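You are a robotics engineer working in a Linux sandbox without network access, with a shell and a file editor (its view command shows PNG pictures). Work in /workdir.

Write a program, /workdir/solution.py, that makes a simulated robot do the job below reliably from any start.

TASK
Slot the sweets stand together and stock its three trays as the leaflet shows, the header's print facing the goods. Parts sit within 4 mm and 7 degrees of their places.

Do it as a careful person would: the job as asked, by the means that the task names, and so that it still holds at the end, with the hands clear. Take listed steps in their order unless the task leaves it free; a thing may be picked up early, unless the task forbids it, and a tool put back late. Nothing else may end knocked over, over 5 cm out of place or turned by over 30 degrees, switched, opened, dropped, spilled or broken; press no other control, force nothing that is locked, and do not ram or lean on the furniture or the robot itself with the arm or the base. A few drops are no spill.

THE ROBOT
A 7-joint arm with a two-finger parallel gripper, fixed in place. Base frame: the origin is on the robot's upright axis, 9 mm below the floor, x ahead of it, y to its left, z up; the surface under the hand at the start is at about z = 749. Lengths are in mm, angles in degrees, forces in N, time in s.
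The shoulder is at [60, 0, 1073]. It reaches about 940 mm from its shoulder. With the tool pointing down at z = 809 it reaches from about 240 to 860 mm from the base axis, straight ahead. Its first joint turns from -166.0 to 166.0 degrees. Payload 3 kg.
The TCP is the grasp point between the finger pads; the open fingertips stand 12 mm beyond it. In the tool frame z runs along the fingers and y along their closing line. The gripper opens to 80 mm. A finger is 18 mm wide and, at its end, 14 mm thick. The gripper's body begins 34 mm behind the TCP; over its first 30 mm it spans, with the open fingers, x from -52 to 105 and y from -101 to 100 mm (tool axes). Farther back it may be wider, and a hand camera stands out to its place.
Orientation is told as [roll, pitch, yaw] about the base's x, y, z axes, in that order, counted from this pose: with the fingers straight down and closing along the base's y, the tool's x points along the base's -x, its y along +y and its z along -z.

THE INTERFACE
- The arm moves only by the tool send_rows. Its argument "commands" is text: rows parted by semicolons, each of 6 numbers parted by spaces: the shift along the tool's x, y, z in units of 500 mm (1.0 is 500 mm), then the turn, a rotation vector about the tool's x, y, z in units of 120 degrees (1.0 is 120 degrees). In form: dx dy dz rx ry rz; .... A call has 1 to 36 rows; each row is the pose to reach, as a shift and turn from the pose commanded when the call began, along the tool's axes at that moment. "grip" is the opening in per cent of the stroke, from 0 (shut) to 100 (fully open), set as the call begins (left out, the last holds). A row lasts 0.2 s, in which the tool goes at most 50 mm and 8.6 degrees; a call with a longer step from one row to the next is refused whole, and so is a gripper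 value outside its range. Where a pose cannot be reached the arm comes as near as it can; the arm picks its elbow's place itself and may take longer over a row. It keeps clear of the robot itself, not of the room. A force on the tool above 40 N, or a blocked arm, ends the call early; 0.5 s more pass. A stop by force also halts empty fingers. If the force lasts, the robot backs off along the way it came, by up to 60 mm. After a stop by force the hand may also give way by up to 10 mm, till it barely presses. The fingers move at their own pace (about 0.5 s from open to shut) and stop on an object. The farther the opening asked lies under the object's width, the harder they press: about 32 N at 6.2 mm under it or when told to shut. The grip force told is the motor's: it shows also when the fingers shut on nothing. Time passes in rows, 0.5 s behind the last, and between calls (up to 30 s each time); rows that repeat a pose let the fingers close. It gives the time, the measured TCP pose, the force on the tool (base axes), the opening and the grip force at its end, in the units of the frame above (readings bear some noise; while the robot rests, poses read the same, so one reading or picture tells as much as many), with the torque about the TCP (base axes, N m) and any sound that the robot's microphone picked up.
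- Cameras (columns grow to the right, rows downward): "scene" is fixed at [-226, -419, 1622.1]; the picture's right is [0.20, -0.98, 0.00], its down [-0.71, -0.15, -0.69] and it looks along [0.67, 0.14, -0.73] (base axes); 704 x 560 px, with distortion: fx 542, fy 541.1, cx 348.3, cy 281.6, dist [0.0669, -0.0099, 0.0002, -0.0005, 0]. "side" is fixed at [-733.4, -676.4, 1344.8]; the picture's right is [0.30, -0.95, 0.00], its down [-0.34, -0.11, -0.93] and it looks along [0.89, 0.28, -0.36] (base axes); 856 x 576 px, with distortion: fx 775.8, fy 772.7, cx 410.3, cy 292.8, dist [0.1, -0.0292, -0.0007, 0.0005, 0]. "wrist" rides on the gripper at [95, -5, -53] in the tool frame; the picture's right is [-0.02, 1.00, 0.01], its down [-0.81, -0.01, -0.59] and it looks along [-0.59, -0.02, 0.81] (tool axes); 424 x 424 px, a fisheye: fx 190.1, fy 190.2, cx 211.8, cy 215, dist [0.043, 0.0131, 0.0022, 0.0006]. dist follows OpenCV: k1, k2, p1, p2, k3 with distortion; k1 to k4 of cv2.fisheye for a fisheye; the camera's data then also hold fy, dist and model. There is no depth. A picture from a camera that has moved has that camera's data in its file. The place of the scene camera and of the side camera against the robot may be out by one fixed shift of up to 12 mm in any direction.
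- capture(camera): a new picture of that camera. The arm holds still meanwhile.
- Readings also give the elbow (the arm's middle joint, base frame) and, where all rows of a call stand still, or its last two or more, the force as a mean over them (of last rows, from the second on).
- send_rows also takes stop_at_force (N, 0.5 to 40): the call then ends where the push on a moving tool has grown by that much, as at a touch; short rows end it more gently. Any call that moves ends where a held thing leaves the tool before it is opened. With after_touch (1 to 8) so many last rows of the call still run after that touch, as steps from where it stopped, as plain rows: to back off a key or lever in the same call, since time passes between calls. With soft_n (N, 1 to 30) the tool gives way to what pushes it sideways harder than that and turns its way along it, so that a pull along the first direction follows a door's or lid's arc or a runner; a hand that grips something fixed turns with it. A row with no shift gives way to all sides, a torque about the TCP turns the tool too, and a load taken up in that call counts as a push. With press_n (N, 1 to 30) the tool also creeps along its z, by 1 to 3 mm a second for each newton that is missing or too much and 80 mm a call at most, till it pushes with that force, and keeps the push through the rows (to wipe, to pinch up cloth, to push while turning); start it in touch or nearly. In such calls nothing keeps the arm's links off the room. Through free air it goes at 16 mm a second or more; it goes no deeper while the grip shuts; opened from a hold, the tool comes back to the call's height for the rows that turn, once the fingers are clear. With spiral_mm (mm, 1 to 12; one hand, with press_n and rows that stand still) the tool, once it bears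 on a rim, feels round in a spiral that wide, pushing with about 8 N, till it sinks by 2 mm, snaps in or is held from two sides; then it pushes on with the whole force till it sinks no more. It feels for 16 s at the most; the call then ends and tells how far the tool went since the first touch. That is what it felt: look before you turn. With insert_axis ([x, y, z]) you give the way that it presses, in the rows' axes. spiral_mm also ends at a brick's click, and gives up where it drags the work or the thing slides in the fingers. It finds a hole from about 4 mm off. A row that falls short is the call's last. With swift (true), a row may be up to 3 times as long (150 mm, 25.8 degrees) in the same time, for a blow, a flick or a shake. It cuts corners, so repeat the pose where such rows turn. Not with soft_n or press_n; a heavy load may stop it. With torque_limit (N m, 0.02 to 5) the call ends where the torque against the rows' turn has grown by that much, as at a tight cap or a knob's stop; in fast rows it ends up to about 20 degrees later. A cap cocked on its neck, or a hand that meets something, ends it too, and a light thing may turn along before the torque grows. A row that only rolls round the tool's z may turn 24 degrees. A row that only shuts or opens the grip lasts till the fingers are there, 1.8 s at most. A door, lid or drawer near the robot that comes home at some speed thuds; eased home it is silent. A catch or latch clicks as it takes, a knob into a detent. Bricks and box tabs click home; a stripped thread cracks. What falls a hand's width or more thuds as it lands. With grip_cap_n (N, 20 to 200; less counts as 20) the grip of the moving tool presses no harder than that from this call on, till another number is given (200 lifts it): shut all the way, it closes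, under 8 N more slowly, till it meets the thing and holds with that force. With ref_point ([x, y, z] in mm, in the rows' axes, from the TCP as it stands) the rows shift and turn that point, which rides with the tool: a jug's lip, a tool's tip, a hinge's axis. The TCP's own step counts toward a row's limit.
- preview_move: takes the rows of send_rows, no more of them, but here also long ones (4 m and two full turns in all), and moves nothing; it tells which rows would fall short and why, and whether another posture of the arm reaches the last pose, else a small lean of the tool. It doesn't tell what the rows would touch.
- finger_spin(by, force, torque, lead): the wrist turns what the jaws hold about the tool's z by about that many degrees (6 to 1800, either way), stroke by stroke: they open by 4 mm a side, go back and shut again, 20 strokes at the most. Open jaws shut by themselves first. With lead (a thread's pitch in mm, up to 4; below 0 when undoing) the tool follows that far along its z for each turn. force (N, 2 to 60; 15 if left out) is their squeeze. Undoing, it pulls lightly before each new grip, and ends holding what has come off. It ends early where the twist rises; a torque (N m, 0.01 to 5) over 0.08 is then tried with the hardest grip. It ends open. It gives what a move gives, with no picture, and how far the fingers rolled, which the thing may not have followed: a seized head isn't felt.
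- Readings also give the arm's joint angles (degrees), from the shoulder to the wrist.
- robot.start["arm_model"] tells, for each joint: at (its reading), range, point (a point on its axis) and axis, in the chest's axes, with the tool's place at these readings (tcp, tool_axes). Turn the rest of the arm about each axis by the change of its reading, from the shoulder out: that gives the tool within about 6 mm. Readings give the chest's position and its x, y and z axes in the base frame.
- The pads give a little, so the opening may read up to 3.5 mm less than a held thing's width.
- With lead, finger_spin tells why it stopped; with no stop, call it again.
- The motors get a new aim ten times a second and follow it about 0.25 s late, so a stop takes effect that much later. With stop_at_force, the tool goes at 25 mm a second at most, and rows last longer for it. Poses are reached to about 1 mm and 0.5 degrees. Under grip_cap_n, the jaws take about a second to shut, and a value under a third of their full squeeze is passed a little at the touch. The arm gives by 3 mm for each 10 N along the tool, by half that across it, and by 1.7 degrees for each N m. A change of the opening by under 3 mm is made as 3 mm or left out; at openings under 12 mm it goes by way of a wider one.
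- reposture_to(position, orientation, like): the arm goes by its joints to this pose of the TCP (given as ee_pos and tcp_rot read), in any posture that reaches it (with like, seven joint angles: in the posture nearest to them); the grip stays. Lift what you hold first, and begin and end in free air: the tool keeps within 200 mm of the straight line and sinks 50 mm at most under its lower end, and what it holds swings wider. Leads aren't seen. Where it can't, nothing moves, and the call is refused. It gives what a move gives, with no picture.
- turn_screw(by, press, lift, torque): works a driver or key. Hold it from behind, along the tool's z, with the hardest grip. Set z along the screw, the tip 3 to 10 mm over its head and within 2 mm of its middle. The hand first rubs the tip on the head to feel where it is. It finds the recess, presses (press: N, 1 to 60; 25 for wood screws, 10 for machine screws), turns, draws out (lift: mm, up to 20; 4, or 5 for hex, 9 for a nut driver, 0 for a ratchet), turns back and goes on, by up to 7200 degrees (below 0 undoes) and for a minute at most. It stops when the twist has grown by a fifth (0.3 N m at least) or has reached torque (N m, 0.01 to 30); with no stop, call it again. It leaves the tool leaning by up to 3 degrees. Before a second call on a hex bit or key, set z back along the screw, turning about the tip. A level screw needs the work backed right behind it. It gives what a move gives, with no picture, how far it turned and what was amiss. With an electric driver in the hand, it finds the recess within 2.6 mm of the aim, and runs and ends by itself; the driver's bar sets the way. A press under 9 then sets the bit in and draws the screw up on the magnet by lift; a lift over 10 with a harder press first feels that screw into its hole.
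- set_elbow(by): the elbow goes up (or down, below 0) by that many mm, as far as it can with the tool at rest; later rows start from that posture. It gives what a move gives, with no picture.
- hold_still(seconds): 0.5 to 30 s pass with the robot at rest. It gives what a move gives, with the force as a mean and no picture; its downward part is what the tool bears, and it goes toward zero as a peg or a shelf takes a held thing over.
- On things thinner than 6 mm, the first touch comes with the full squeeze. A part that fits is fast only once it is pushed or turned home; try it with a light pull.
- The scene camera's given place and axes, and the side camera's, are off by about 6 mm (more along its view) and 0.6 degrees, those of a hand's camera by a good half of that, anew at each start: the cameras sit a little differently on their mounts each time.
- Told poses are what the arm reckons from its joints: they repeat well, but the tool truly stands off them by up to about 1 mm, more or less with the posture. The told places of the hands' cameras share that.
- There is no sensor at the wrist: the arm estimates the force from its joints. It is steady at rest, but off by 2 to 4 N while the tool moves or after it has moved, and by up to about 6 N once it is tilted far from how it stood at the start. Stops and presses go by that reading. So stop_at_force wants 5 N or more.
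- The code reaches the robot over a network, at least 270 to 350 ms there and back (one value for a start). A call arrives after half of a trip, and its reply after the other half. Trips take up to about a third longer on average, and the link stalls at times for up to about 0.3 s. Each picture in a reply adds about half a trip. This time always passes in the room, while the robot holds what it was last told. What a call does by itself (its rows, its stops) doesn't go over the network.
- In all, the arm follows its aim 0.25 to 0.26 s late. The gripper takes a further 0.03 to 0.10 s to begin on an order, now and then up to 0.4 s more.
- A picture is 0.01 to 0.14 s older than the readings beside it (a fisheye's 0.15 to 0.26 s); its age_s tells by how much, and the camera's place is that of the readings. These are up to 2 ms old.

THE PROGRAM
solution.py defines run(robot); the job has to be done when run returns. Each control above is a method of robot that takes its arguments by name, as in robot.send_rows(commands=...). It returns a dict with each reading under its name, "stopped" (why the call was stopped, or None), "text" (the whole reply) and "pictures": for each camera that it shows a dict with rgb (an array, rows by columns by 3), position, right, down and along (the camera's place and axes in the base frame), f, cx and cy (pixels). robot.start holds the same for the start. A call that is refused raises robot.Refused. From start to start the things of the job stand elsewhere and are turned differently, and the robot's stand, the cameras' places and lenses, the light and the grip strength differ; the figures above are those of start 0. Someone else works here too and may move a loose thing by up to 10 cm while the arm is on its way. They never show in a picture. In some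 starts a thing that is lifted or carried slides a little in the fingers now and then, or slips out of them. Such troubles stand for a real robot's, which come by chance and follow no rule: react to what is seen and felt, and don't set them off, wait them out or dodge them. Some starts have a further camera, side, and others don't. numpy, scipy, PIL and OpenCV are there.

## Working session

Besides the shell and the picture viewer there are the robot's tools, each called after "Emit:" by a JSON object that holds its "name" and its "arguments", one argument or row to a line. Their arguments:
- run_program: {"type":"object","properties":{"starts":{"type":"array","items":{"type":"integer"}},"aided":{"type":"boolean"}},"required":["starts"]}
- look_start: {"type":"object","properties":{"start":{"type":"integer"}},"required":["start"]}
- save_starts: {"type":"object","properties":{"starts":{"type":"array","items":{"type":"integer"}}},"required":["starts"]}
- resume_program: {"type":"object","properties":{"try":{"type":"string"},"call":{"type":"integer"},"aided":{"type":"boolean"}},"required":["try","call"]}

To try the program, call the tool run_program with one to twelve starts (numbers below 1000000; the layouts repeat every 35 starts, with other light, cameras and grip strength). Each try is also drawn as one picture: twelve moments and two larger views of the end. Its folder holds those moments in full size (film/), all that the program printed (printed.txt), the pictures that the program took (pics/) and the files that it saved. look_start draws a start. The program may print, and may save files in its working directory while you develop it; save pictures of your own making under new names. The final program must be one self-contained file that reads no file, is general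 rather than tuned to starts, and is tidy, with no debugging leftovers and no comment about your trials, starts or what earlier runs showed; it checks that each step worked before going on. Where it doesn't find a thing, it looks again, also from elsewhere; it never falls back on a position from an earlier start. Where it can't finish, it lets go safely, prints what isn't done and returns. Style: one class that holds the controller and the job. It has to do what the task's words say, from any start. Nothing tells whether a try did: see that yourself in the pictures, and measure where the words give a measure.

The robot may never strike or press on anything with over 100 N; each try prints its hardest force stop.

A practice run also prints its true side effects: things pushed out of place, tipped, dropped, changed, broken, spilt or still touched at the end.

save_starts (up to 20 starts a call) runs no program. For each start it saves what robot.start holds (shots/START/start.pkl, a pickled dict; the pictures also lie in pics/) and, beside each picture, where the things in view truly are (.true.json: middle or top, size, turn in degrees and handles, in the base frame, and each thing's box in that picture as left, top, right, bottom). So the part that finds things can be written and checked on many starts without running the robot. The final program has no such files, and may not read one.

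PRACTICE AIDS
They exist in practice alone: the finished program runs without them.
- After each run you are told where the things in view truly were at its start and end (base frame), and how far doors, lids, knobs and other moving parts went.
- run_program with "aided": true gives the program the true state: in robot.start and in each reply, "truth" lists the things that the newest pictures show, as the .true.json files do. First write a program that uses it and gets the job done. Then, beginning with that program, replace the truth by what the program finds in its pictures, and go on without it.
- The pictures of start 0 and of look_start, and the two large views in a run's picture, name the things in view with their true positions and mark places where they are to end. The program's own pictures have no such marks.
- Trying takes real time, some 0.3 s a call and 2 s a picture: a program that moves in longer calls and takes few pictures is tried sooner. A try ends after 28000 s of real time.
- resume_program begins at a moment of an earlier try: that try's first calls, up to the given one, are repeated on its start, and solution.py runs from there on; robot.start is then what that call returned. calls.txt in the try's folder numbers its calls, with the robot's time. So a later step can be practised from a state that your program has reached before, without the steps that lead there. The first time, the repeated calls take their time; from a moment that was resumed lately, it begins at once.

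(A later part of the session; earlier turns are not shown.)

```bash
cd /workdir; for d in runs/072_*; do echo "#### $d"; sed -n '/== header/,$p' $d/out.txt | cut -c1-220 | head -70; done
```

```text
#### runs/072_start284
== header @224 t=542 cpu=84
   plan header cost 15.7 open 18/10 rise 0.0 [0.0, 89.9, 90.9, 0.0, 0.0, 90.0] [755.0, 73.0, -231.0, -0.0, -0.0, -123.0]
   width 4.0 4.0 22.2
BIAS (0, -9)
   gate [122   0] [0. 0.] True [ 0.5  0.3 -4.7] 0.1
   gate [-122    0] [0. 0.] True [-0.2  0.1 -4.1] 1.7
   gate [122  25] [0. 0.] False [-0.   1.1 -0.3] 9.9
   gate [122  25] [0.  1.2] False [ 0.7  2.7 -0.8] 9.7
   gate [122  25] [ 0.  -1.2] False [ 0.  -0.1 -1.2] 9.4
   gate [122  25] [0.7 0. ] False [ 1.   0.4 -1.1] 7.2
   gate [122  25] [-0.7  0. ] False [-0.   0.6 -1.2] 11.6
   sits header [0.49 0.94] [-0.1 -7.4 26.4] [ 0.2 -0.2]
   sits white tray [1.08 0.98] [ 0.3  0.9 -0. ] [ 0. -0.]
   sits black tray [1.04 0.95] [-0.6  1.3 -0. ] [ 0. -0.]
   sits brown tray [1.05 0.95] [-0.1  1.3  0. ] [ 0.  -0.1]
Setback: the header does not sit right
FOUND True []
== header @279 t=680 cpu=96
   plan header cost 3.1 open 18/10 rise 0.0 [0.0, 30.0, 90.9, 0.0, 0.0, 90.0] [666.0, 52.0, -76.0, -0.0, -0.0, 46.0]
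   width 4.0 4.0 21.9
   gate [122  25] [0. 0.] True [-0.4  0.6 -5.8] 2.2
   gate [-122   25] [0. 0.] True [-0.2 -0.4 -4.7] 0.9
   SLID 292 [-0.0, -0.3, 0.3, -0.0, -1.9, 0.0]
   off [-0.3  2.8  0.2 -0.2  0.3 -0. ] [-0.9, 0.1, 6.9]
   sits header [1.03 0.56] [-0.3  4.6 -0. ] [0.  0.2]
   sits white tray [1.08 0.98] [ 0.3  1.1 -0. ] [ 0. -0.]
   sits black tray [1.05 0.95] [-0.7  2.2 -0. ] [ 0. -0.]
   sits brown tray [1.03 0.94] [-0.1  3.   0. ] [ 0.  -0.1]
   print 0.4 0.0
   leant 4.6
   plan header cost 3.1 open 18/10 rise 0.0 [0.0, 30.0, 90.9, 0.0, 0.0, 90.0] [676.0, 53.0, -102.0, 0.0, -0.0, 45.0]
   width 4.0 4.0 22.0
   sits header [1.05 0.56] [-0.2  0.7 -0. ] [0.  0.2]
   sits white tray [1.08 0.98] [ 0.3  0.8 -0. ] [ 0.  -0.1]
   sits black tray [1.05 0.95] [-0.7  0.7 -0. ] [ 0. -0.]
   sits brown tray [1.05 0.95] [-0.2  0.6  0. ] [ 0.  -0.1]
   print 0.41 0.0
HEADER DONE
== END @316 t=774 cpu=110
#### runs/072_start285
== header @194 t=456 cpu=92
   plan header cost 3.5 open 18/10 rise 0.0 [0.0, -28.9, 87.7, 0.0, 0.0, -90.0] [737.0, 26.0, -244.0, -0.0, -0.0, 46.0]
   width 3.8 3.9 24.0
BIAS (-3.5, 0)
   SLID 205 [0.1, -0.1, -3.1, -0.1, 0.3, 0.1]
   gate [122   0] [0. 0.] True [-0.4 -0.6 -4.5] 1.9
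   gate [-122    0] [0. 0.] True [ 0.3 -0.1 -6.6] 2.0
  !214 [-0.3, -0.1, 2.7] ['stopped in row 5: F']
   gate [122  25] [0. 0.] False [-0.2 -0.  -0.4] stop
   SLID 216 [-0.0, -0.1, -1.4, 0.0, -3.1, 0.0]
  !218 [-3.1, 0.5, -0.1] ['stopped in row 3: F']
   gate [122  25] [0.  1.2] False [-0.   1.8  0.6] stop
   SLID 220 [-0.0, 0.0, -0.0, 0.0, -2.7, 0.0]
  !222 [-1.6, 2.3, 0.7] ['stopped in row 3: F']
   gate [122  25] [ 0.  -1.2] False [ 0.5 -1.5  1.6] stop
   SLID 224 [0.0, -0.0, -0.5, 0.1, -2.7, 0.0]
   sits header [0.51 0.87] [-2.9 -4.7 24.3] [-0.   0.3]
   sits black tray [1.03 0.94] [-0.6 -1.3 -0. ] [0. 0.]
   sits white tray [1.08 0.98] [-0.2 -0.3  0. ] [0.  0.1]
   sits brown tray [1.05 0.95] [-0.5 -2.2 -0. ] [-0.  -0.1]
Setback: the header does not sit right
FOUND True []
== header @242 t=573 cpu=107
   plan header cost 3.6 open 18/10 rise 0.0 [0.0, 28.9, 87.7, 0.0, 0.0, 90.0] [532.0, 7.0, -95.0, 0.0, 2.0, 84.0]
   width 3.8 3.9 24.2
   gate [122  25] [0. 0.] True [ 0.1  0.7 -4.7] -0.8
   gate [-122   25] [0. 0.] True [-0.3 -0.2 -5.8] 1.8
   SLID 256 [-0.7, 0.4, 1.2, 0.2, -1.5, 0.1]
   off [-1.4 -3.1 -0.9 -0.2  0.1  0.2] [-1.7, 2.7, 4.7]
   sits header [1.03 0.48] [-0.7 -4.4 -0. ] [-0.  -0.2]
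   sits black tray [1.04 0.93] [-0.8 -1.2 -0. ] [ 0. -0.]
   sits white tray [1.06 0.95] [-0.3  0.  -0. ] [0.  0.1]
   sits brown tray [1.06 0.96] [-1.  -2.4 -0. ] [ 0.  -0.1]
   print 0.33 0.0
   leant -4.4
   plan header cost 3.6 open 18/10 rise 0.0 [0.0, 28.9, 87.7, 0.0, 0.0, 90.0] [533.0, 6.0, -118.0, 0.0, 0.0, 85.0]
   width 3.8 3.9 23.7
   sits header [1.   0.47] [ 0.1 -1.  -0. ] [0. 0.]
   sits black tray [1.04 0.94] [-0.7 -0.2 -0.1] [0. 0.]
   sits white tray [1.08 0.98] [-0.3  0.1 -0. ] [0.  0.2]
   sits brown tray [1.06 0.96] [-0.8 -0.5 -0. ] [ 0.  -0.1]
   print 0.34 0.0
HEADER DONE
== END @280 t=669 cpu=121
#### runs/072_start287
== header @194 t=470 cpu=87
Setback: things have moved round the header
FOUND True []
== header @208 t=503 cpu=91
Setback: things have moved round the header
FOUND True []
== header @222 t=535 cpu=96
Setback: things have moved round the header
FOUND True []
== header @236 t=567 cpu=100
Setback: things have moved round the header
FOUND True []
== header @250 t=599 cpu=104
Setback: things have moved round the header
FOUND True []
== END @264 t=632 cpu=106
#### runs/072_start288
== header @222 t=529 cpu=89
   plan header cost 4.6 open 18/10 rise 0.0 [0.0, 0.0, 90.9, 0.0, 0.0, -90.0] [777.0, 21.0, -238.0, -0.0, -0.0, 38.0]
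   width 4.0 4.0 23.3
BIAS (2.5, 0)
   gate [122   0] [0. 0.] True [ 0.5 -0.7 -4.2] 1.6
   gate [-122    0] [0. 0.] True [-0.5  0.4 -6.2] -0.8
   SLID 239 [0.1, -0.2, -1.8, -0.0, -3.3, 0.2]
   gate [122  25] [0. 0.] False [-0.1 -0.1 -1.9] 5.3
   SLID 243 [0.1, -0.1, -1.0, -0.0, -3.4, 0.0]
   gate [122  25] [0.  1.2] False [ 0.6  1.4 -1. ] 9.5
   SLID 247 [-0.1, -0.0, 0.6, -0.0, -3.2, 0.0]
   sits header [0.41 0.64] [ 0.9  1.  10. ] [-7.   3.9]
   sits brown tray [1.05 0.93] [-0.8  2.2 -0. ] [ 0. -0.]
   sits white tray [1.08 0.98] [0.5 0.3 0. ] [ 0. -0.]
   sits black tray [1.03 0.94] [-0.8  1.5 -0.1] [ 0. -0.]
Setback: the header does not sit right
GONE [('header', [636.0, 90.0])] 265
   slotted [np.float64(0.9)]
   print 0.28 0.0
FOUND True []
== header @265 t=634 cpu=135
   plan header cost 3.7 open 18/10 rise 0.0 [0.0, 30.0, 90.9, 0.0, 0.0, 90.0] [584.0, 12.0, -98.0, -2.0, 0.0, 85.0]
   width 4.0 4.0 22.9
   off [-0.6  4.1  0.3 -0.2  0.1  0.2] [-1.2, 0.8, 6.7]
   sits brown tray [1.04 0.93] [-0.8  2.6 -0. ] [ 0.  -0.1]
   sits white tray [1.08 0.98] [0.4 0.6 0. ] [ 0. -0.]
   sits black tray [1.03 0.95] [-0.7  1.8 -0.1] [ 0. -0.]
   sits header [1.04 0.33] [-0.2  5.2 -0. ] [ 0.  -0.2]
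   print 0.34 0.0
   leant 5.2
   plan header cost 3.6 open 18/10 rise 0.0 [0.0, 30.0, 90.9, 0.0, 0.0, 90.0] [584.0, 12.0, -108.0, -0.0, -0.0, 85.0]
   width 4.0 4.0 22.8
   sits brown tray [1.04 0.94] [-0.6  2.8 -0. ] [ 0.  -0.1]
   sits white tray [1.08 0.98] [0.5 0.7 0. ] [ 0. -0.]
   sits black tray [1.03 0.94] [-0.6  1.9 -0.1] [ 0. -0.]
   sits header [1.05 0.32] [0.5 5.  0. ] [ 0.  -0.3]
   print 0.33 0.0
   leant 5.0
   plan header cost 3.7 open 18/10 rise 0.0 [0.0, 30.0, 90.9, 0.0, 0.0, 90.0] [585.0, 12.0, -109.0, -0.0, -0.0, 85.0]
   width 4.0 4.0 23.0
   sits brown tray [1.05 0.95] [-0.6  1.4 -0. ] [ 0.  -0.1]
   sits white tray [1.08 0.98] [0.5 0.3 0. ] [ 0. -0.]
   sits black tray [1.03 0.94] [-0.6  0.9 -0.1] [ 0. -0.]
   sits header [1.02 0.3 ] [0.3 2.4 0. ] [ 0.  -0.2]
   print 0.34 0.0
HEADER DONE
== END @311 t=772 cpu=152
#### runs/072_start289
== header @210 t=517 cpu=92
   plan header cost 11.3 open 18/10 rise 0.0 [0.0, 89.7, 90.7, 0.0, 0.0, 90.0] [789.0, 64.0, -237.0, -0.0, -0.0, -110.0]
   width 3.9 4.0 23.3
BIAS (0, 8)
   SLID 221 [0.0, 0.4, -0.2, 0.0, -2.0, 0.1]
   SLID 224 [-0.3, -0.0, 1.3, -0.0, 0.2, 0.0]
   gate [122   0] [0. 0.] True [ 0.1  1.  -5.1] 1.4
   gate [-122    0] [0. 0.] True [-0.4  0.1 -4.9] 2.5
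   gate [122  25] [0. 0.] False [ 0.7 -0.9 -1.1] 12.9
   gate [122  25] [0.  1.2] False [ 0.7  2.6 -0.5] 7.8
   gate [122  25] [ 0.  -1.2] False [ 0.8  0.5 -1.2] 12.7
   gate [122  25] [0.7 0. ] False [ 0.7  0.3 -1.3] 5.8
   SLID 244 [0.0, -0.0, -0.2, -0.0, -1.8, 0.0]
   gate [122  25] [-0.7  0. ] False [-0.1  0.7 -1.3] 7.0
   SLID 248 [0.1, -0.0, -0.2, -0.0, -1.6, -0.0]
   sits header [0.45 0.81] [ 2.4  8.4 28.4] [-0.6 -1.8]
   sits white tray [1.07 0.97] [-0.1  0.9 -0. ] [ 0. -0.]
   sits black tray [1.03 0.94] [-0.5  1.5 -0.1] [0. 0.]
   sits brown tray [1.05 0.95] [-0.6  1.5 -0. ] [0. 0.]
Setback: the header does not sit right
FOUND True []
== header @266 t=654 cpu=106
   plan header cost 3.9 open 18/10 rise 0.0 [0.0, 29.9, 90.7, 0.0, 0.0, 90.0] [638.0, 55.0, -80.0, -1.0, -1.0, 58.0]
   width 3.9 4.0 23.3
   SLID 273 [0.2, 0.3, -2.9, 0.0, 0.7, 0.2]
   gate [122  25] [0. 0.] False [ 0.9  0.1 -1.6] 9.5
   SLID 277 [-0.0, 0.1, 0.7, 0.0, -2.4, 0.1]
   gate [122  25] [0.  1.2] True [ 0.7  2.9 -4.5] 2.3
   gate [-122   25] [0. 0.] True [ 0.3 -0.3 -4. ] 1.8
   SLID 283 [-0.1, -0.0, 0.8, 0.0, -3.0, -0.1]
   off [ 0.2  5.1 -1.4  0.6  0.1 -0.1] [-1.6, -3.1, 7.6]
   sits header [1.04 0.53] [0.4 6.  0. ] [-0.  0.]
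   sits white tray [1.08 0.97] [-0.   1.8 -0. ] [ 0. -0.]
   sits black tray [1.01 0.92] [-0.4  2.8 -0.1] [0. 0.]
   sits brown tray [1.04 0.94] [-0.5  3.6 -0. ] [ 0. -0.]
   print 0.49 0.0
   leant 6.0
   plan header cost 3.2 open 18/10 rise 0.0 [0.0, 29.9, 90.7, 0.0, 0.0, 90.0] [637.0, 55.0, -108.0, -0.0, -0.0, 59.0]
   width 3.9 4.0 22.8
   sits header [1.03 0.53] [0.6 0.9 0. ] [-0.  -0.3]
   sits white tray [1.07 0.97] [-0.   0.8 -0. ] [ 0. -0.]
   sits black tray [1.02 0.94] [-0.5  0.5 -0.1] [0. 0.]
   sits brown tray [1.04 0.93] [-0.5  0.5 -0. ] [ 0. -0.]
   print 0.47 0.0
HEADER DONE
== END @307 t=762 cpu=120
#### runs/072_start291
== header @230 t=567 cpu=124
   plan header cost 27.4 open 18/10 rise 0.0 [0.0, 88.5, 89.5, 0.0, -12.0, -90.0] [810.0, 68.0, -247.0, 11.0, -5.0, 68.0]
   width 3.8 3.9 41.9
BIAS (1.8, 0)
   gate [122   0] [0. 0.] True [ 0.5  1.2 -4.5] 4.1
   gate [-122    0] [0. 0.] True [-0.8  0.2 -6. ] 5.6
   gate [122  25] [0. 0.] True [ 0.2  0.7 -4.1] 5.7
   gate [-122   25] [0. 0.] True [-0.3  0.3 -5.1] 6.4
   SLID 254 [0.1, 0.4, 0.2, 0.2, 1.4, 0.0]
   off [ 0.6  1.  -0.3  0.   0.1  0.1] [-0.9, -2.9, 10.2]
   sits header [1.05 0.4 ] [0.4 1.  0. ] [0.  0.1]
   sits white tray [1.08 0.99] [0.5 0.7 0. ] [0. 0.]
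   sits black tray [1.04 0.95] [-0.3  0.5 -0. ] [ 0. -0.]
   sits brown tray [1.06 0.96] [0.2 0.4 0. ] [ 0. -0.]
   print 0.58 0.0
HEADER DONE
== END @263 t=648 cpu=135
#### runs/072_start292
== header @206 t=477 cpu=87
   plan header cost 4.1 open 18/10 rise 0.0 [0.0, -28.3, 85.9, 0.0, 0.0, -90.0] [773.0, 56.0, -236.0, -0.0, -0.0, 57.0]
   width 3.8 3.8 30.1
BIAS (3.5, 0)
   gate [122   0] [0. 0.] True [-1.   0.3 -3.6] 2.0
   gate [-122    0] [0. 0.] True [ 0.2  0.7 -4.9] 3.1
   SLID 224 [-0.0, -0.3, 0.9, -0.1, -1.2, -0.0]
   gate [122  25] [0. 0.] True [-0.1 -0.3 -3.1] 3.2
   SLID 227 [-0.1, -0.3, 1.0, 0.1, -2.7, 0.0]
   gate [122  25] [0.  1.2] True [ 0.3  1.7 -3.1] 5.5
  !231 [0.1, 0.6, 2.3] ['stopped in row 25: F']
   gate [-122   25] [0. 0.] False [ 1.6 -0.4  3.1] stop
   SLID 233 [0.0, 0.1, -0.2, -0.2, -2.4, 0.1]
   gate [122  25] [ 0.  -1.2] True [ 0.8 -2.1 -4.5] 2.1
   SLID 236 [-0.0, 0.1, 0.1, -0.2, -1.9, 0.1]
   sits header [0.55 0.87] [ 5.5 -5.9 22.2] [ 0.2 -2.8]
   sits white tray [1.09 0.99] [ 0.  -0.8  0. ] [0.  0.1]
   sits black tray [1.05 0.95] [-0.7 -1.7 -0. ] [ 0. -0.]
   sits brown tray [1.04 0.95] [-0.3 -2.9  0. ] [ 0. -0.]
Setback: the header does not sit right
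FOUND True []
== header @254 t=598 cpu=111
   plan header cost 4.5 open 18/10 rise 0.0 [0.0, 28.3, 85.9, 0.0, 0.0, 90.0] [572.0, 44.0, -92.0, 0.0, -1.0, 83.0]
   width 3.8 3.8 30.0
   gate [122  25] [0. 0.] True [ 0.5 -0.5 -4.8] 4.6
   gate [-122   25] [0. 0.] False [0.6 2.  0.6] 19.3
   gate [-122   25] [0.  1.2] False [ 0.4  2.8 -2.1] 13.5
  !275 [0.3, 0.0, 0.3] ['stopped in row 5: F']
   gate [-122   25] [ 0.  -1.2] False [ 0.3 -0.3 -1.7] stop
  !279 [-0.1, 1.0, -2.3] ['stopped in row 5: F']
   gate [-122   25] [0.7 0. ] False [1.  0.9 0.1] stop
   gate [122  25] [0.  1.2] True [ 1.6  1.  -4.2] 1.8
   gate [-122   25] [-0.7  0. ] True [-0.3 -0.8 -3.9] 4.3
   off [-3.4 -7.3 -0.9 -1.  -0.   0.4] [-1.9, 2.1, 7.9]
   sits header [1.   0.52] [-0.1 -3.9 -0.1] [-0.   0.4]
   sits white tray [1.09 0.99] [-0.1 -0.7  0. ] [0.  0.1]
   sits black tray [1.05 0.96] [-0.6 -2.  -0. ] [ 0. -0.]
   sits brown tray [1.04 0.95] [-0.4 -2.9  0. ] [ 0.  -0.1]
   print 0.5 0.0
   leant -3.9
   plan header cost 3.8 open 18/10 rise 0.0 [0.0, 28.3, 85.9, 0.0, 0.0, 90.0] [554.0, 42.0, -115.0, 0.0, 0.0, 83.0]
   width 3.8 3.8 29.9
   sits header [0.99 0.59] [-0.  -1.1  0. ] [-0.   0.1]
   sits white tray [1.09 0.98] [-0.2 -1.1  0. ] [0.  0.1]
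   sits black tray [1.05 0.96] [-0.7 -1.6 -0. ] [ 0. -0.]
   sits brown tray [1.06 0.96] [-0.7 -1.8  0. ] [ 0.  -0.1]
   print 0.5 0.0
HEADER DONE
== END @311 t=753 cpu=128
#### runs/072_start293
== header @197 t=468 cpu=97
   plan header cost 3.9 open 18/10 rise 0.0 [0.0, -28.2, 85.6, 0.0, 0.0, -90.0] [774.0, 73.0, -240.0, -0.0, -1.0, 64.0]
   width 3.6 3.8 40.2
BIAS (-2.5, 0)
   SLID 207 [-0.1, 0.8, 1.4, -0.1, 4.6, 0.1]
   SLID 210 [-0.2, 0.1, 1.8, -0.0, -3.0, -0.0]
   gate [122   0] [0. 0.] True [-0.2  0.7 -6.1] -1.3
   gate [-122    0] [0. 0.] True [ 0.3 -0.2 -6.2] 1.4
   gate [122  25] [0. 0.] True [-0.2 -0.9 -5. ] -0.1
  !218 [-2.3, -0.7, -0.6] ['stopped in row 30: F']
   gate [-122   25] [0. 0.] False [ 0.2 -0.9  1.4] stop
   gate [122  25] [0.  1.2] True [ 0.6  0.8 -5.3] 1.1
  !225 [-1.7, -0.6, -0.9] ['stopped in row 2: F']
   gate [-122   25] [0.  1.2] False [0.3 0.5 1.1] stop
  !228 [-0.9, -0.7, 0.5] ['stopped in row 24: F']
   gate [-122   25] [ 0.  -1.2] False [ 1.1 -2.   0.7] stop
   gate [-122   25] [0.7 0. ] True [ 1.5  1.1 -6. ] 1.4
   off [-1.6  1.8 -2.8  0.4  0.2  0. ] [-0.8, -0.2, 3.7]
   sits header [0.94 0.47] [-0.6 -1.4 -0. ] [-0.  -0.4]
   sits black tray [1.01 0.93] [-0.  -0.2 -0. ] [-0.  0.]
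   sits white tray [1.08 0.94] [-0.4  0.2  0. ] [-0.  0.]
   sits brown tray [1.02 0.88] [-0.6 -0.2 -0. ] [0. 0.]
   print 0.42 0.0
HEADER DONE
== END @242 t=588 cpu=114
```

```bash
cd /workdir; cat src/f_handle.py
```

```text
    # -------------------------------------------------------------------------------- planning

    def access(self, reliefs, pose, width, plays, drop=0.0):
        """The cheapest way to have the hand round a part at a tool pose: its cost, the fingers'
        opening and how far above the pose the hand has to stay. The hand comes from straight
        above, so its fingers have to be nearly level with each other."""
        slant = abs(pose[2, 1])
        strain = max(self.strain(pose), self.strain(shift(z=HOVER + 20) @ pose)) + 20 * slant if slant < 0.35 else np.inf
        strain += sum(15 * (norm(amount(inv(other) @ pose)) < 20) for other in self.thwarted)
        ways = [(np.inf, 0, 0)]
        for play in plays if strain < np.inf else ():
            opening = np.clip(width + play, 12.5, STROKE)
            points = self.bulk(pose, opening)
            rise = max(0, self.overlap(reliefs[0], points))
            if rise <= drop:
                tight = sum(3 * (self.overlap(relief, points) - relief.margin > rise) for relief in reliefs[1:])
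                ways.append((strain + tight + rise / 2 + 16 / play, opening, rise))
        return min(ways)

    def plan(self, part, goal, start=None):
        """The best way to hold a part both where it is and at a goal, or None. The fingertips may
        graze what a fallen part lies on."""
        how = HANDLING[part.shape]
        start = part.pose if start is None else start
        graze, drop = 2 * (not upright(start)), max(how.drop, 2 * (not upright(goal)))
        reliefs = [self.relief(margin, part) for margin in (1, 3, 7)]
        best = None
        for way in sorted(how.holds, key=lambda way: way.cost):
            bound = (best.cost if best else np.inf) - way.cost
            pose, width = self.offset(*way.place) @ way.pose, way.width * self.scale
            if bound < 3:
                break
            (taking, opening, _), first = min(
                (self.access(reliefs, start @ turn(a * Z) @ pose, width, (18, 12, 6), graze), a) for a in how.twins)
            if taking >= bound:
                continue
            (putting, release, rise), last = min(
                (self.access(reliefs, goal @ turn(a * Z) @ pose, width, (10, 5), drop), a) for a in how.twins)
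            if taking + putting < bound:
                best = Record(part=part, cost=way.cost + taking + putting, hold=turn(first * Z) @ pose, width=width,
                              twin=turn((last - first) * Z), opening=opening, release=release, rise=rise,
                              start=start, goal=goal, seat=None)
        return best

    def presses(self, reliefs, places):
        """The tool poses in which shut fingers can press on one of the places, the best first."""
        ways = [(way.cost + self.access(reliefs, shift(z=2) @ place @ way.pose, 0, [12])[0], place @ way.pose)
                for place in places for way in PRESSES]
        return [pose for cost, pose in sorted(ways, key=lambda one: one[0]) if cost < np.inf]

    # -------------------------------------------------------------------------------- handling

    def feel(self, goal):
        """Goes slowly to a pose unless the arm touches something; one stop by force may be noise."""
        arrived = self.slide(self.stepped(goal), step=5, stop_at_force=9)
        if not arrived and "blocked" not in self.reading["text"]:
            arrived = self.slide(self.stepped(goal), step=5, stop_at_force=9)
        if not arrived:
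            self.thwarted.append(goal)
        return arrived

    def pick(self, plan):
        """Looks from above whether a part and its neighbours are still there, and grasps it."""
        part = plan.part
        self.set_fingers(plan.opening)
        grasp = part.pose @ plan.hold
        high = self.overlap(self.relief(TRAVEL_MARGIN, floor=GOODS_HEIGHT), self.bulk(grasp, plan.opening))
        for height in (high, HOVER) if high > HOVER + 25 else (max(high, HOVER),):
            above = self.posed(self.within_reach(self.stance(shift(z=height) @ part.pose @ plan.hold)))
            if height < high:
                self.slide(above)
            else:
                self.travel(above)
            view = self.look()
            if (self.strays([view], part.pose[:3, 3], 160)
                    or self.fit_resting(part, [view], HANDLING[part.shape].rest) < 0.5
                    or norm((part.pose @ plan.hold - grasp)[:3, 3]) > 6):
                raise Setback(f"things have moved round the {part.name}")
        self.grasp(plan)

    def grasp(self, plan):
        part = plan.part
        if not self.feel(part.pose @ plan.hold):
            raise Setback(f"something is in the way of the {part.name}")
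        self.set_fingers(0, grip_cap_n=HANDLING[part.shape].squeeze)
        print("   width", self.reading["width"], round(plan.width, 1), self.reading["finger_force"])
        if abs(self.reading["width"] - plan.width) > min(4, plan.width / 2):
            self.set_fingers(plan.opening)
            raise Setback(f"the fingers missed the {part.name}")
        slip = amount(inv(self.tool) @ part.pose @ plan.hold) * [1, 0, 1, 0, 1, 0]
        self.held, self.grip, self.task = part, motion(slip) @ inv(plan.hold), plan
        plan.start, part.pose, part.seat = part.pose, self.tool @ self.grip, None

    def sight_held(self, view):
        """Fits the held part: close to how it was gripped, unless it has plainly slid since."""
        part = self.held
        frame = shift(*self.tool[:3, 3]) @ turn((heading(self.tool[:3, 1]) - 90) * Z)
        gripped = part.pose = self.tool @ self.grip
        firm, = self.fit([[part]], [view], (0.3, 0.25, 0.5 if part.shape is BOARD else 0.05, 0.1, 0.2, 0.1), (3, 2, 2), frame)
        best, pose = firm + HANDLING[part.shape].doubt, part.pose
        for sag, angle in [(0, a) for a in (0, 2.5, -2.5, 5, -5, 8, -8)] + [(z, 0) for z in (5, 10, 15, 20)]:
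            part.pose = about(frame, shift(z=-sag) @ turn(angle * Y)) @ gripped
            quality = self.fit([[part]], [view], (0, 0.25, 4, 0.1, 4, 0.1), WIDE, frame)[0] - 0.05 * bool(sag)
            if quality > best:
                best, pose, self.grip = quality, part.pose, inv(self.tool) @ part.pose
        part.pose = pose

    def holds_tray(self):
        return self.held is not None and self.held.name in TRAYS

    def fit_stand(self, views):
        """Fits the stand. A held tray hides most of it, so it then counts as turned only if that is plain."""
        stand = self.stand()
        if not self.showing(stand, views, 60):
            return
        if self.holds_tray():
            firm, = self.fit([stand], views, (0.4, 0.4, 0.3, 0, 0, 0), NEAR)
            poses = [part.pose for part in stand]
            free, = self.fit([stand], views, (1, 1, 0.3, 0, 0, 0.5), NEAR)
            if free < firm + 0.06:
                set_poses(stand, poses)
            found = max(firm, free) > 0.55
        else:
            found = any(self.fit([stand], views, (3, 3, 0.3, 0, 0, 1), reaches)[0] > least
                        for reaches, least in ((NEAR, 0.75), (WIDE, 0.5)))
        if not found:
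            raise Setback("the stand has moved")

    def sight(self, support):
        """Sees in one picture where the held part is and where it is to go."""
        view = self.look()
        self.sight_held(view)
        self.fit_stand([view])
        if support.shape not in (BASE, BOARD):
            self.fit([[support]], [view], HANDLING[support.shape].play, (3, 2, 2))

    def release(self, opening):
        self.held = None
        self.set_fingers(opening)
        self.slide(shift(z=HOVER) @ self.tool, step=8)

    def support(self, model, place):
        """The part of the stand that bears a part at a place on the base."""
        return min((part for part in self.stand() if part.shape is BEARERS[model]),
                   key=lambda part: norm(part.seat[:3, 3] - place))

    def entries(self, plan):
        """The held part's gates, with the parts that they lead into, and its tipped pose on the
        base. Of a tray, the end away from the camera goes first; of the header, which turns easily
        in the fingers, the end nearer to them."""
        how, seat = HANDLING[plan.part.shape], plan.seat
        lopsided = plan.part.shape is HEADER and abs(plan.hold[1, 3]) > 15
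        flip = turn(180 * Z * (plan.hold[1, 3] < 0 if lopsided else plan.hold[1, 0] > 0.5))
        entries = []
        for gate in how.gates:
            point = carried(flip, gate.point) * self.scale
            place = carried(self.offset(z=gate.rim) @ seat @ plan.twin, point)
            support = self.support(plan.part.shape, place)
            entries.append(Record(gate=gate, point=point, support=support, tries=0,
                                  rim=carried(inv(support.seat), place)))
        return entries, seat @ plan.twin @ about(flip, turn(how.tip))

    def gap(self, entry):
        """The way from a gate's point on the held part to its rim."""
        return carried(entry.support.pose, entry.rim) - carried(self.held.pose, entry.point)

    def passed(self, entry):
        return self.gap(entry)[2] > entry.gate.depth / 2

    def enter(self, entry, tipped):
        """One try to pass a gate. The arm gives where the part meets the rim; it is then lifted again."""
        part, axes = self.held, self.base.pose[:2, :2]
        if entry.tries == len(entry.gate.nudges):
            self.thwarted.append(self.base.pose @ self.task.seat @ self.task.twin @ self.task.hold)
            raise Setback(f"the {part.name} does not go in")
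        nudge = entry.gate.nudges[entry.tries]
        entry.tries += 1
        point = carried(inv(self.tool) @ part.pose, entry.point)
        goal = self.tool if tipped is None else self.base.pose @ tipped @ inv(part.pose) @ self.tool
        target = carried(entry.support.pose, entry.rim) + [*axes @ nudge, 2.5]
        above = self.stepped(shift(*target - carried(goal, point)) @ goal, point, (axes / entry.gate.slack).T,
                             0.01 if tipped is None else (0.5, 0.5, 0.3))
        stroke = entry.gate.depth + 2.5
        path = [about(self.base.pose, shift(*way)) @ above for way in [*entry.gate.sway, -stroke * Z]]
        arrived = self.slide(above, above, *path, step=2.1, stop_at_force=2 * entry.gate.depth)
        print("   gate", entry.gate.point[1:], nudge.round(1), self.passed(entry), (-self.gap(entry) @ self.base.pose[:3, :3]).round(1), "stop" if self.reading["stopped"] else self.reading["ft_force"][2])
        if not self.passed(entry):
            self.slide(shift(z=stroke + 1 if arrived else round(self.gap(entry)[2] + 4)) @ self.tool)

    def thread(self, plan, entries, tipped):
        """Takes the held part through its gates, and tells whether it got through. The header is left
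        standing on the posts when it does not sink into them, or turns in the fingers as it meets them."""
        part = plan.part
        while not all(map(self.passed, entries)):
            self.sight(entries[0].support)
            entry = next((entry for entry in entries if not self.passed(entry)), entries[-1])
            turned = norm(amount(self.grip @ plan.hold)[3:]) > 7
            if entry in entries[2:] and entry.tries >= (2 if turned else len(entry.gate.nudges)):
                return False
            steady = entry in entries[1:][-1:] and norm(amount(inv(self.base.pose @ tipped) @ part.pose)[3]) < 1
            self.enter(entry, None if steady else tipped)
            if entry in entries[3:] and self.passed(entry):
                self.sight_held(self.look())
        return True

    def lift(self):
        """Lifts the hand and what it holds. If a tight slot takes the stand along, it puts all back and lets go."""
        part, low = self.held, self.tool
        slotted = part and part.name in SLOTTED and any(self.clash(part, other, -2) for other in self.stand())
        self.slide(shift(z=HANDLING[part.shape].gates[0].rim + 11 if slotted else 25) @ low, step=5)
        if slotted and not self.follow(self.stand(), [self.look()], 0.75):
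            self.slide(low, step=4, stop_at_force=20)
            self.release(self.task.opening)
            raise Setback(f"the {part.name} is stuck in the stand")

    def ends(self, plan):
        """How high the lower and the higher end of a part are over its seat, in lengths of the drawing."""
        corners = plan.part.shape.size * [[0.5, 0.5, 0], [-0.5, -0.5, 0]]
        return np.sort(carried(inv(self.sized(self.base.pose @ plan.seat)) @ self.sized(plan.part.pose), corners)[:, 2])

    def bring(self, plan, entries, tipped):
        """Takes the held part to just above its first gate, unless it is a part of the stand that is already in it."""
        part, gate = plan.part, entries[0].gate
        aside = amount(inv(self.base.pose @ tipped) @ part.pose)[[0, 1, 5]]
        if part.name not in GOODS and norm(aside) < 13 and self.ends(plan)[1] < gate.rim - gate.depth / 2:
            return
        rim = gate.rim * self.scale + 2.1 * norm(HANDLING[part.shape].tip)

        def over(height):
            return shift(z=height) @ self.base.pose @ tipped @ inv(part.pose) @ self.tool

        self.lift()
        ahead = about(self.base.pose, shift(0 if part.name in GOODS else -8))
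        points = carried(self.sized(ahead @ self.base.pose @ tipped), skin(part.shape.boxes, 4))
        high = max(rim + 8, self.overlap(self.relief(6, part), points)) + 12
        self.travel(ahead @ over(high))
        self.sight(entries[0].support)
        self.slide(self.stepped(over(high)))
        if not self.feel(over(rim + 4)):
            raise Setback(f"something is in the place of the {part.name}")

    def level(self, plan):
        """The pose of a part as it would be in its seat, but at the place where it is."""
        pose = self.base.pose @ plan.seat @ plan.twin
        pose[:2, 3] = plan.part.pose[:2, 3]
        return pose

    def lower(self, plan):
        """Takes the held part from its last gate down into its seat."""
        part, level, gates = plan.part, self.level(plan), HANDLING[plan.part.shape].gates
        height = plan.rise + 2 if plan.rise else -1.5 if part.name in GOODS else -3
        for force in (10, 22):
            goal = shift(z=height) @ level @ inv(part.pose) @ self.tool
            if len(gates) == 1:
                goal = shift(z=round((goal - self.tool)[2, 3])) @ self.tool
            if (self.slide(self.stepped(goal, (inv(self.tool) @ part.pose)[:3, 3]), step=2, stop_at_force=force)
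                    or (part.pose - level)[2, 3] < plan.rise + 1):
                break
        print("   off", amount(about(inv(self.base.pose @ plan.seat), part.pose @ inv(self.base.pose @ plan.seat @ plan.twin))).round(1), self.reading["ft_force"])
        if (part.pose - level)[2, 3] > max(height + 1.5, 3):
            self.sight_held(self.look())
            low, high = self.ends(plan) / gates[-1].rim
            print("   ends", self.ends(plan).round(1))
< truncated lines 265-351 >
...und(lean, 1))
                self.pick(plan)
                part.seat = seat
                self.slide(self.stepped(about(self.base.pose, shift(y=-lean)) @ self.tool), step=1, stop_at_force=15)
                self.release(plan.opening)
                part.pose = self.base.pose @ seat
                self.inspect()

    def set_down(self, plan):
        """Puts the held part on the table."""
        def over(height):
            return shift(z=plan.rise + height) @ plan.goal @ plan.twin @ inv(self.held.pose) @ self.tool

        self.travel(over(20))
        self.sight_held(self.look())
        self.slide(over(15), over(-3), step=2, stop_at_force=8)
        self.release(plan.release)
        plan.part.pose = plan.goal @ plan.twin

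    def distance(self, places, parts, behind=False):
        """How far places on the table are from parts and, if asked, from what lies behind them for the arm."""
        ground = np.vstack([carried(self.sized(p.pose), skin(p.shape.boxes, 15)) - self.shoulder for p in parts])[:, :2]
        if behind:
            ground = np.vstack([factor * ground for factor in np.linspace(1, 1.6, 7)])
        return cKDTree(ground).query(places - self.shoulder[:2])[0]

    def room(self, places, part):
        """How much room a part would have at places on the table. The hand needs more of it at and
        behind the stand and the leaflet."""
        return np.minimum(self.distance(places, [other for other in self.parts if other is not part]),
                          self.distance(places, [self.base, self.leaflet], behind=True) - 80)

    def free_spots(self, part):
        """Upright poses on the table with room round them."""
        grid = self.shoulder[:2] + [radius * turn(bearing * Z)[:2, 0]
                                    for radius in range(380, 720, 20) for bearing in range(-120, 120, 2)]
        grid = grid[self.area.find_simplex(grid) >= 0]
        room = self.room(grid, part).clip(None, part.shape.size.max() / 2 + 90)
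        order = np.argsort(norm(grid - part.pose[:2, 3], axis=1) / 30 - room)
        return [shift(*grid[k], self.table) @ turn(yaw * Z) for k in order[:12:4] for yaw in range(0, 180, 30)]

    def move_aside(self, part, goal=None):
        """Stands a part on a free spot, and on one from which it can be taken to its goal, if given.
        What lies so that the hand cannot stand it up is first laid down another way round."""
        spots = self.free_spots(part) if self.plan(part, part.pose) else []
        stages = [(spot, goal) for spot in spots]
        if part.name in GOODS + BOARDS and not upright(part.pose):
            fall = max((pose @ turn(a * Z) for pose, _ in falls(part.shape) for a in (0, 180)),
                       key=lambda pose: pose[2, :3] @ part.pose[2, :3])
            stages += [(spot @ turn(a * Z) @ self.scaled(fall), spot @ turn(heading(fall[:2, 1]) * Z - 90 * Z))
                       for spot in spots for a in (0, 180)]
        relief, points = self.relief(5, part), skin(part.shape.boxes, 8)
        for spot, after in stages:
            if (self.overlap(relief, carried(self.sized(spot), points)) < relief.margin + 1
                    and (after is None or self.plan(part, after, spot)) and (plan := self.plan(part, spot))):
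                self.pick(plan)
                self.set_down(plan)
                self.moved_aside.append(part)
                return True
        return False

    def draw_out(self, part):
        """Draws fallen goods that the hand cannot get round toward the open, with its fingertips on them."""
        points = carried(self.sized(part.pose), skin(part.shape.boxes, 6))
        top = shift(*points.mean(0)[:2], points[:, 2].max()) @ turn(heading(part.pose[:3, 2]) * Z)
        reliefs = [self.relief(margin, part) for margin in (1, 3, 7)]
        draws, end = [], part.shape.size[2] / 3
        for pose, angle in itertools.product(self.presses(reliefs, [top @ shift(x) for x in (0, end, -end)])[:24:3],
                                             range(0, 360, 20)):
            for length in range(10, 300, 10):
                way = shift(*length * (top @ turn(angle * Z))[:3, 0])
                if (self.overlap(reliefs[0], carried(way, points)) > 8 and length > 10
                        or self.access(reliefs[:1], way @ pose, 0, [12])[0] == np.inf
                        or self.area.find_simplex((way @ top)[:2, 3]) < 0):
                    break
                rolling = part.shape.round * abs(np.sin(np.radians(angle)))
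                draws += [(length * (0.1 + rolling), pose, way)] * (length > 20)
        if draws:
            room = self.room(np.array([(way @ top)[:2, 3] for *_, way in draws]), part).clip(None, 60)
            _, pose, way = draws[np.argmax(room - [cost for cost, *_ in draws])]
            print("   out", self.stance(pose).round(), way[:2, 3].round(), room.max().round())
            self.set_fingers(0)
            self.travel(shift(z=20) @ pose)
            self.slide(shift(z=-2) @ pose, step=2, stop_at_force=12)
            self.slide(way @ shift(z=-1.5) @ pose, step=5, stop_at_force=20)
            self.slide(shift(z=HOVER) @ self.tool, step=8)
            self.parts.remove(part)
            self.take_stock(self.tool[:3, 3])
        return bool(draws)

    def effort(self, group, change):
        """What it would cost to put up the stand if the rack were moved."""
        known, total = self.parts, 0
        moved = [new_part(part.name, change @ part.pose) for part in group]
        self.parts = [part for part in known if part not in group] + moved
        for name, seat in self.open_frame():
            plans = [] if name in LOOSE or total > HOPELESS else self.plans(name, seat)
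            total += 0 if name in LOOSE else plans[0].cost if plans else HOPELESS
            self.parts.remove(plans[0].part if plans else self.spare(name)[0])
            self.parts.append(new_part(name, self.base.pose @ seat, seat))
        self.parts = known
        return total

    def draw_rack(self):
        """Draws the rack by one of its parts, if a part in it is hard to reach. It stays near its home,
        the place where it would stand without this."""
        group, home = self.group_of(self.rack), self.rack.pose @ self.rack_home
        centre = shift(*home[:3, 3])
        inward = heading(self.shoulder - centre[:3, 3])
        plans = [plan for part in group[1:] if (plan := self.plan(part, part.pose))]
        bound, best = self.effort(group, np.eye(4)) - 22, None
        print("   effort", round(bound + 22))
        for (pull, aside), angle in itertools.product(
                [(0, 0), (20, 0), (38, 0), (38, 45), (38, -45)], (0, -11, 11, -22, 22)):
            change = (shift(*pull * turn((inward + aside) * Z)[:3, 0]) @ about(centre, turn(angle * Z))
                      @ home @ inv(self.rack.pose))
            cost = pull / 8 + abs(angle) / 4
            if plans and cost + 20 < bound and not any(
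                    self.clash(new_part(part.name, change @ part.pose), other, -8)
                    for part in group for other in self.parts if other not in group):
                cost += self.effort(group, change)
                if cost < bound:
                    bound, best = cost, change
        if best is not None:
            print("   draw", amount(inv(centre) @ best @ centre).round(), round(bound))
            plan = min(plans, key=lambda plan: plan.cost)
            self.pick(plan)
            poses = [best @ part.pose for part in group]
            self.feel(shift(z=2) @ best @ self.tool)
            self.release(plan.opening)
            set_poses(group, poses)
            self.rack_home = inv(self.rack.pose) @ home
            self.take_stock(self.rack.pose[:3, 3])
        return best is not None

    # --------------------------------------------------------------------------------- the job

    def list_steps(self):
        """The leaflet's steps; each has the names and seats of the parts that it adds."""
        self.steps = [[("side board", self.offset(0, y, SLOT_FLOOR)) for y in SIDES[::-1]]]
        self.steps += [[(tier.tray, self.offset(tier.x, 0, SLOT_FLOOR + tier.z))] for tier in TIERS]
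        self.steps += [[("header", self.offset(POST, 0, SLOT_FLOOR + 130))]]
        self.steps += [[(name, self.offset(tier.x, y, SLOT_FLOOR + tier.z + POCKET_FLOOR))
                        for name, y in zip(stock, tier.pockets)] for tier, stock in zip(TIERS, self.stock)]

    def open_steps(self):
        steps = [[(name, seat) for name, seat in step if not any(part.seat is seat for part in self.parts)]
                 for step in self.steps]
        return [step for step in steps if step]

    def open_frame(self):
        """The open seats of the stand's own parts."""
        return [(name, seat) for step in self.open_steps() for name, seat in step if name not in GOODS]

    def spare(self, name):
        return [part for part in self.parts if part.name == name and part.seat is None]

    def plans(self, name, seat):
        """The ways to fill a seat, the best first. No other goods may lie over it."""
        over = new_part(name, shift(z=20) @ self.base.pose @ seat)
        covering = {part for other in set(GOODS) for part in self.spare(other) if self.clash(part, over, 2)}
        plans = [plan for part in self.spare(name) if covering <= {part} and (plan := self.plan(part, self.base.pose @ seat))]
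        return sorted(plans, key=lambda plan: plan.cost)

    def clear_surroundings(self):
        """Moves those goods away that would be behind the header, or else hard to get at, once the stand is up."""
        coming = [new_part(name, self.base.pose @ seat) for name, seat in self.open_frame()]
        for part in [part for part in self.parts if coming and part.name in GOODS]:
            if part not in self.moved_aside and norm((part.pose - self.base.pose)[:2, 3]) < 400:
                known, self.parts = self.parts, [self.leaflet, *self.stand(), *coming]
                plan = self.plan(part, part.pose)
                self.parts = known
                if plan is None or plan.cost > 26 or self.distance(part.pose[:2, 3], coming[-1:], behind=True) < 55:
                    self.move_aside(part)

    def add_part(self, step):
        """Puts in one of the parts of a step, or makes it possible to. Goods that have fallen onto
        the stand are taken off first."""
        if any(self.move_aside(part) for name in set(GOODS) for part in self.spare(name)
               if self.centre(part)[2] > self.table + 50 and not upright(part.pose)):
            return
        for name, seat in step:
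            for plan in self.plans(name, seat)[:1]:
                plan.seat = seat
                self.pick(plan)
                self.insert(plan)
                return
        for name, seat in step:
            if any(self.move_aside(part, self.base.pose @ seat) for part in self.spare(name)
                   if name != "header" and part not in self.group_of(self.rack)):
                return
        if step[0][0] not in LOOSE and self.draw_rack():
            return
        wanted = [part for name, _ in step for part in self.spare(name)]
        beside = [(norm((part.pose - other.pose)[:2, 3]) - other.shape.size[1] / 2, part)
                  for other in wanted for name in set(LOOSE) for part in self.spare(name)
                  if part not in wanted + self.moved_aside[-3:]]
        if not (any(far < 130 and self.move_aside(part) for far, part in sorted(beside, key=lambda one: one[0]))
                or any(self.draw_out(part) for part in wanted if not upright(part.pose) and part.pose[2, 3] < self.table + 40)):
            raise Setback(f"cannot get hold of the {step[0][0]}")

    def recover(self):
        """Finds things again after a setback, and puts down what the hand still holds. A tray is
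        put down first, as it is in the camera's way."""
        place, part = self.tool[:3, 3], self.held
        self.lift()
        if self.holds_tray():
            self.put_back()
        self.take_stock(place)
        if self.held and self.task.seat is None:
            self.set_down(self.task)
        elif part and part.name in SLOTTED:
            self.insert(self.task)
        elif part:
            self.put_back()
            self.inspect()
            self.straighten()

    def put_back(self):
        """Puts what the hand holds back where it was. Trays and goods that did not stand on the
        table go to a free spot."""
        if self.held:
            plan = self.task
            plan.goal, plan.twin, plan.release, plan.rise = plan.start, np.eye(4), plan.opening, 0
            if self.held.name in LOOSE and plan.start[2, 3] > self.table + 3:
                reliefs = [self.relief(1, self.held)]
                plan.goal = min((spot @ turn(a * Z) for spot in self.free_spots(self.held) for a in (0, 180)),
                                key=lambda spot: self.access(reliefs, spot @ plan.hold, plan.width, [10]))
            self.set_down(plan)

    def advance(self):
        """Does the next piece of the job."""
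        if not self.steps:
            self.survey()
        if self.missing(SLOTTED):
            raise Setback("cannot find the " + " and the ".join(self.missing(SLOTTED)))
        if len(self.group_of(self.rack)) == 4:
            self.draw_rack()
        self.clear_surroundings()
        self.add_part(self.open_steps()[:self.passed_over + 1][-1])

    def build(self):
        """Goes on till all is in its place. When many tries in a row have brought nothing, it passes
        on to the next tray's goods, or gives up if the stand itself is not done."""
        most, tries, work = 0, 0, self.advance
        while (self.open_steps() or not self.steps) and tries < 10:
            try:
                work()
                work = self.advance
            except (Setback, self.robot.Refused) as setback:
                print(f"Setback: {setback}")
                work = self.recover if self.steps else self.advance
            most, tries = (len(self.stand()), 0) if len(self.stand()) > most else (most, tries + 1)
            if tries == 10 and len(self.open_steps()) > self.passed_over + 1 and not self.open_frame():
                self.passed_over, tries = self.passed_over + 1, 0

    def leave(self):
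        """Empties the hand and takes it clear of the work."""
        for work in (self.lift, self.put_back, lambda: self.held and self.release(self.task.opening),
                     lambda: self.travel(self.rest_pose())):
            with contextlib.suppress(Setback, self.robot.Refused):
                work()

    def run(self):
        try:
            self.build()
        finally:
            self.leave()
            left = [name for step in self.open_steps() for name, _ in step] if self.steps else ["everything"]
            print("Not done: " + ", ".join(left) if left else "The stand is built and stocked.")


def run(robot):
    SweetsStand(robot).run()
```

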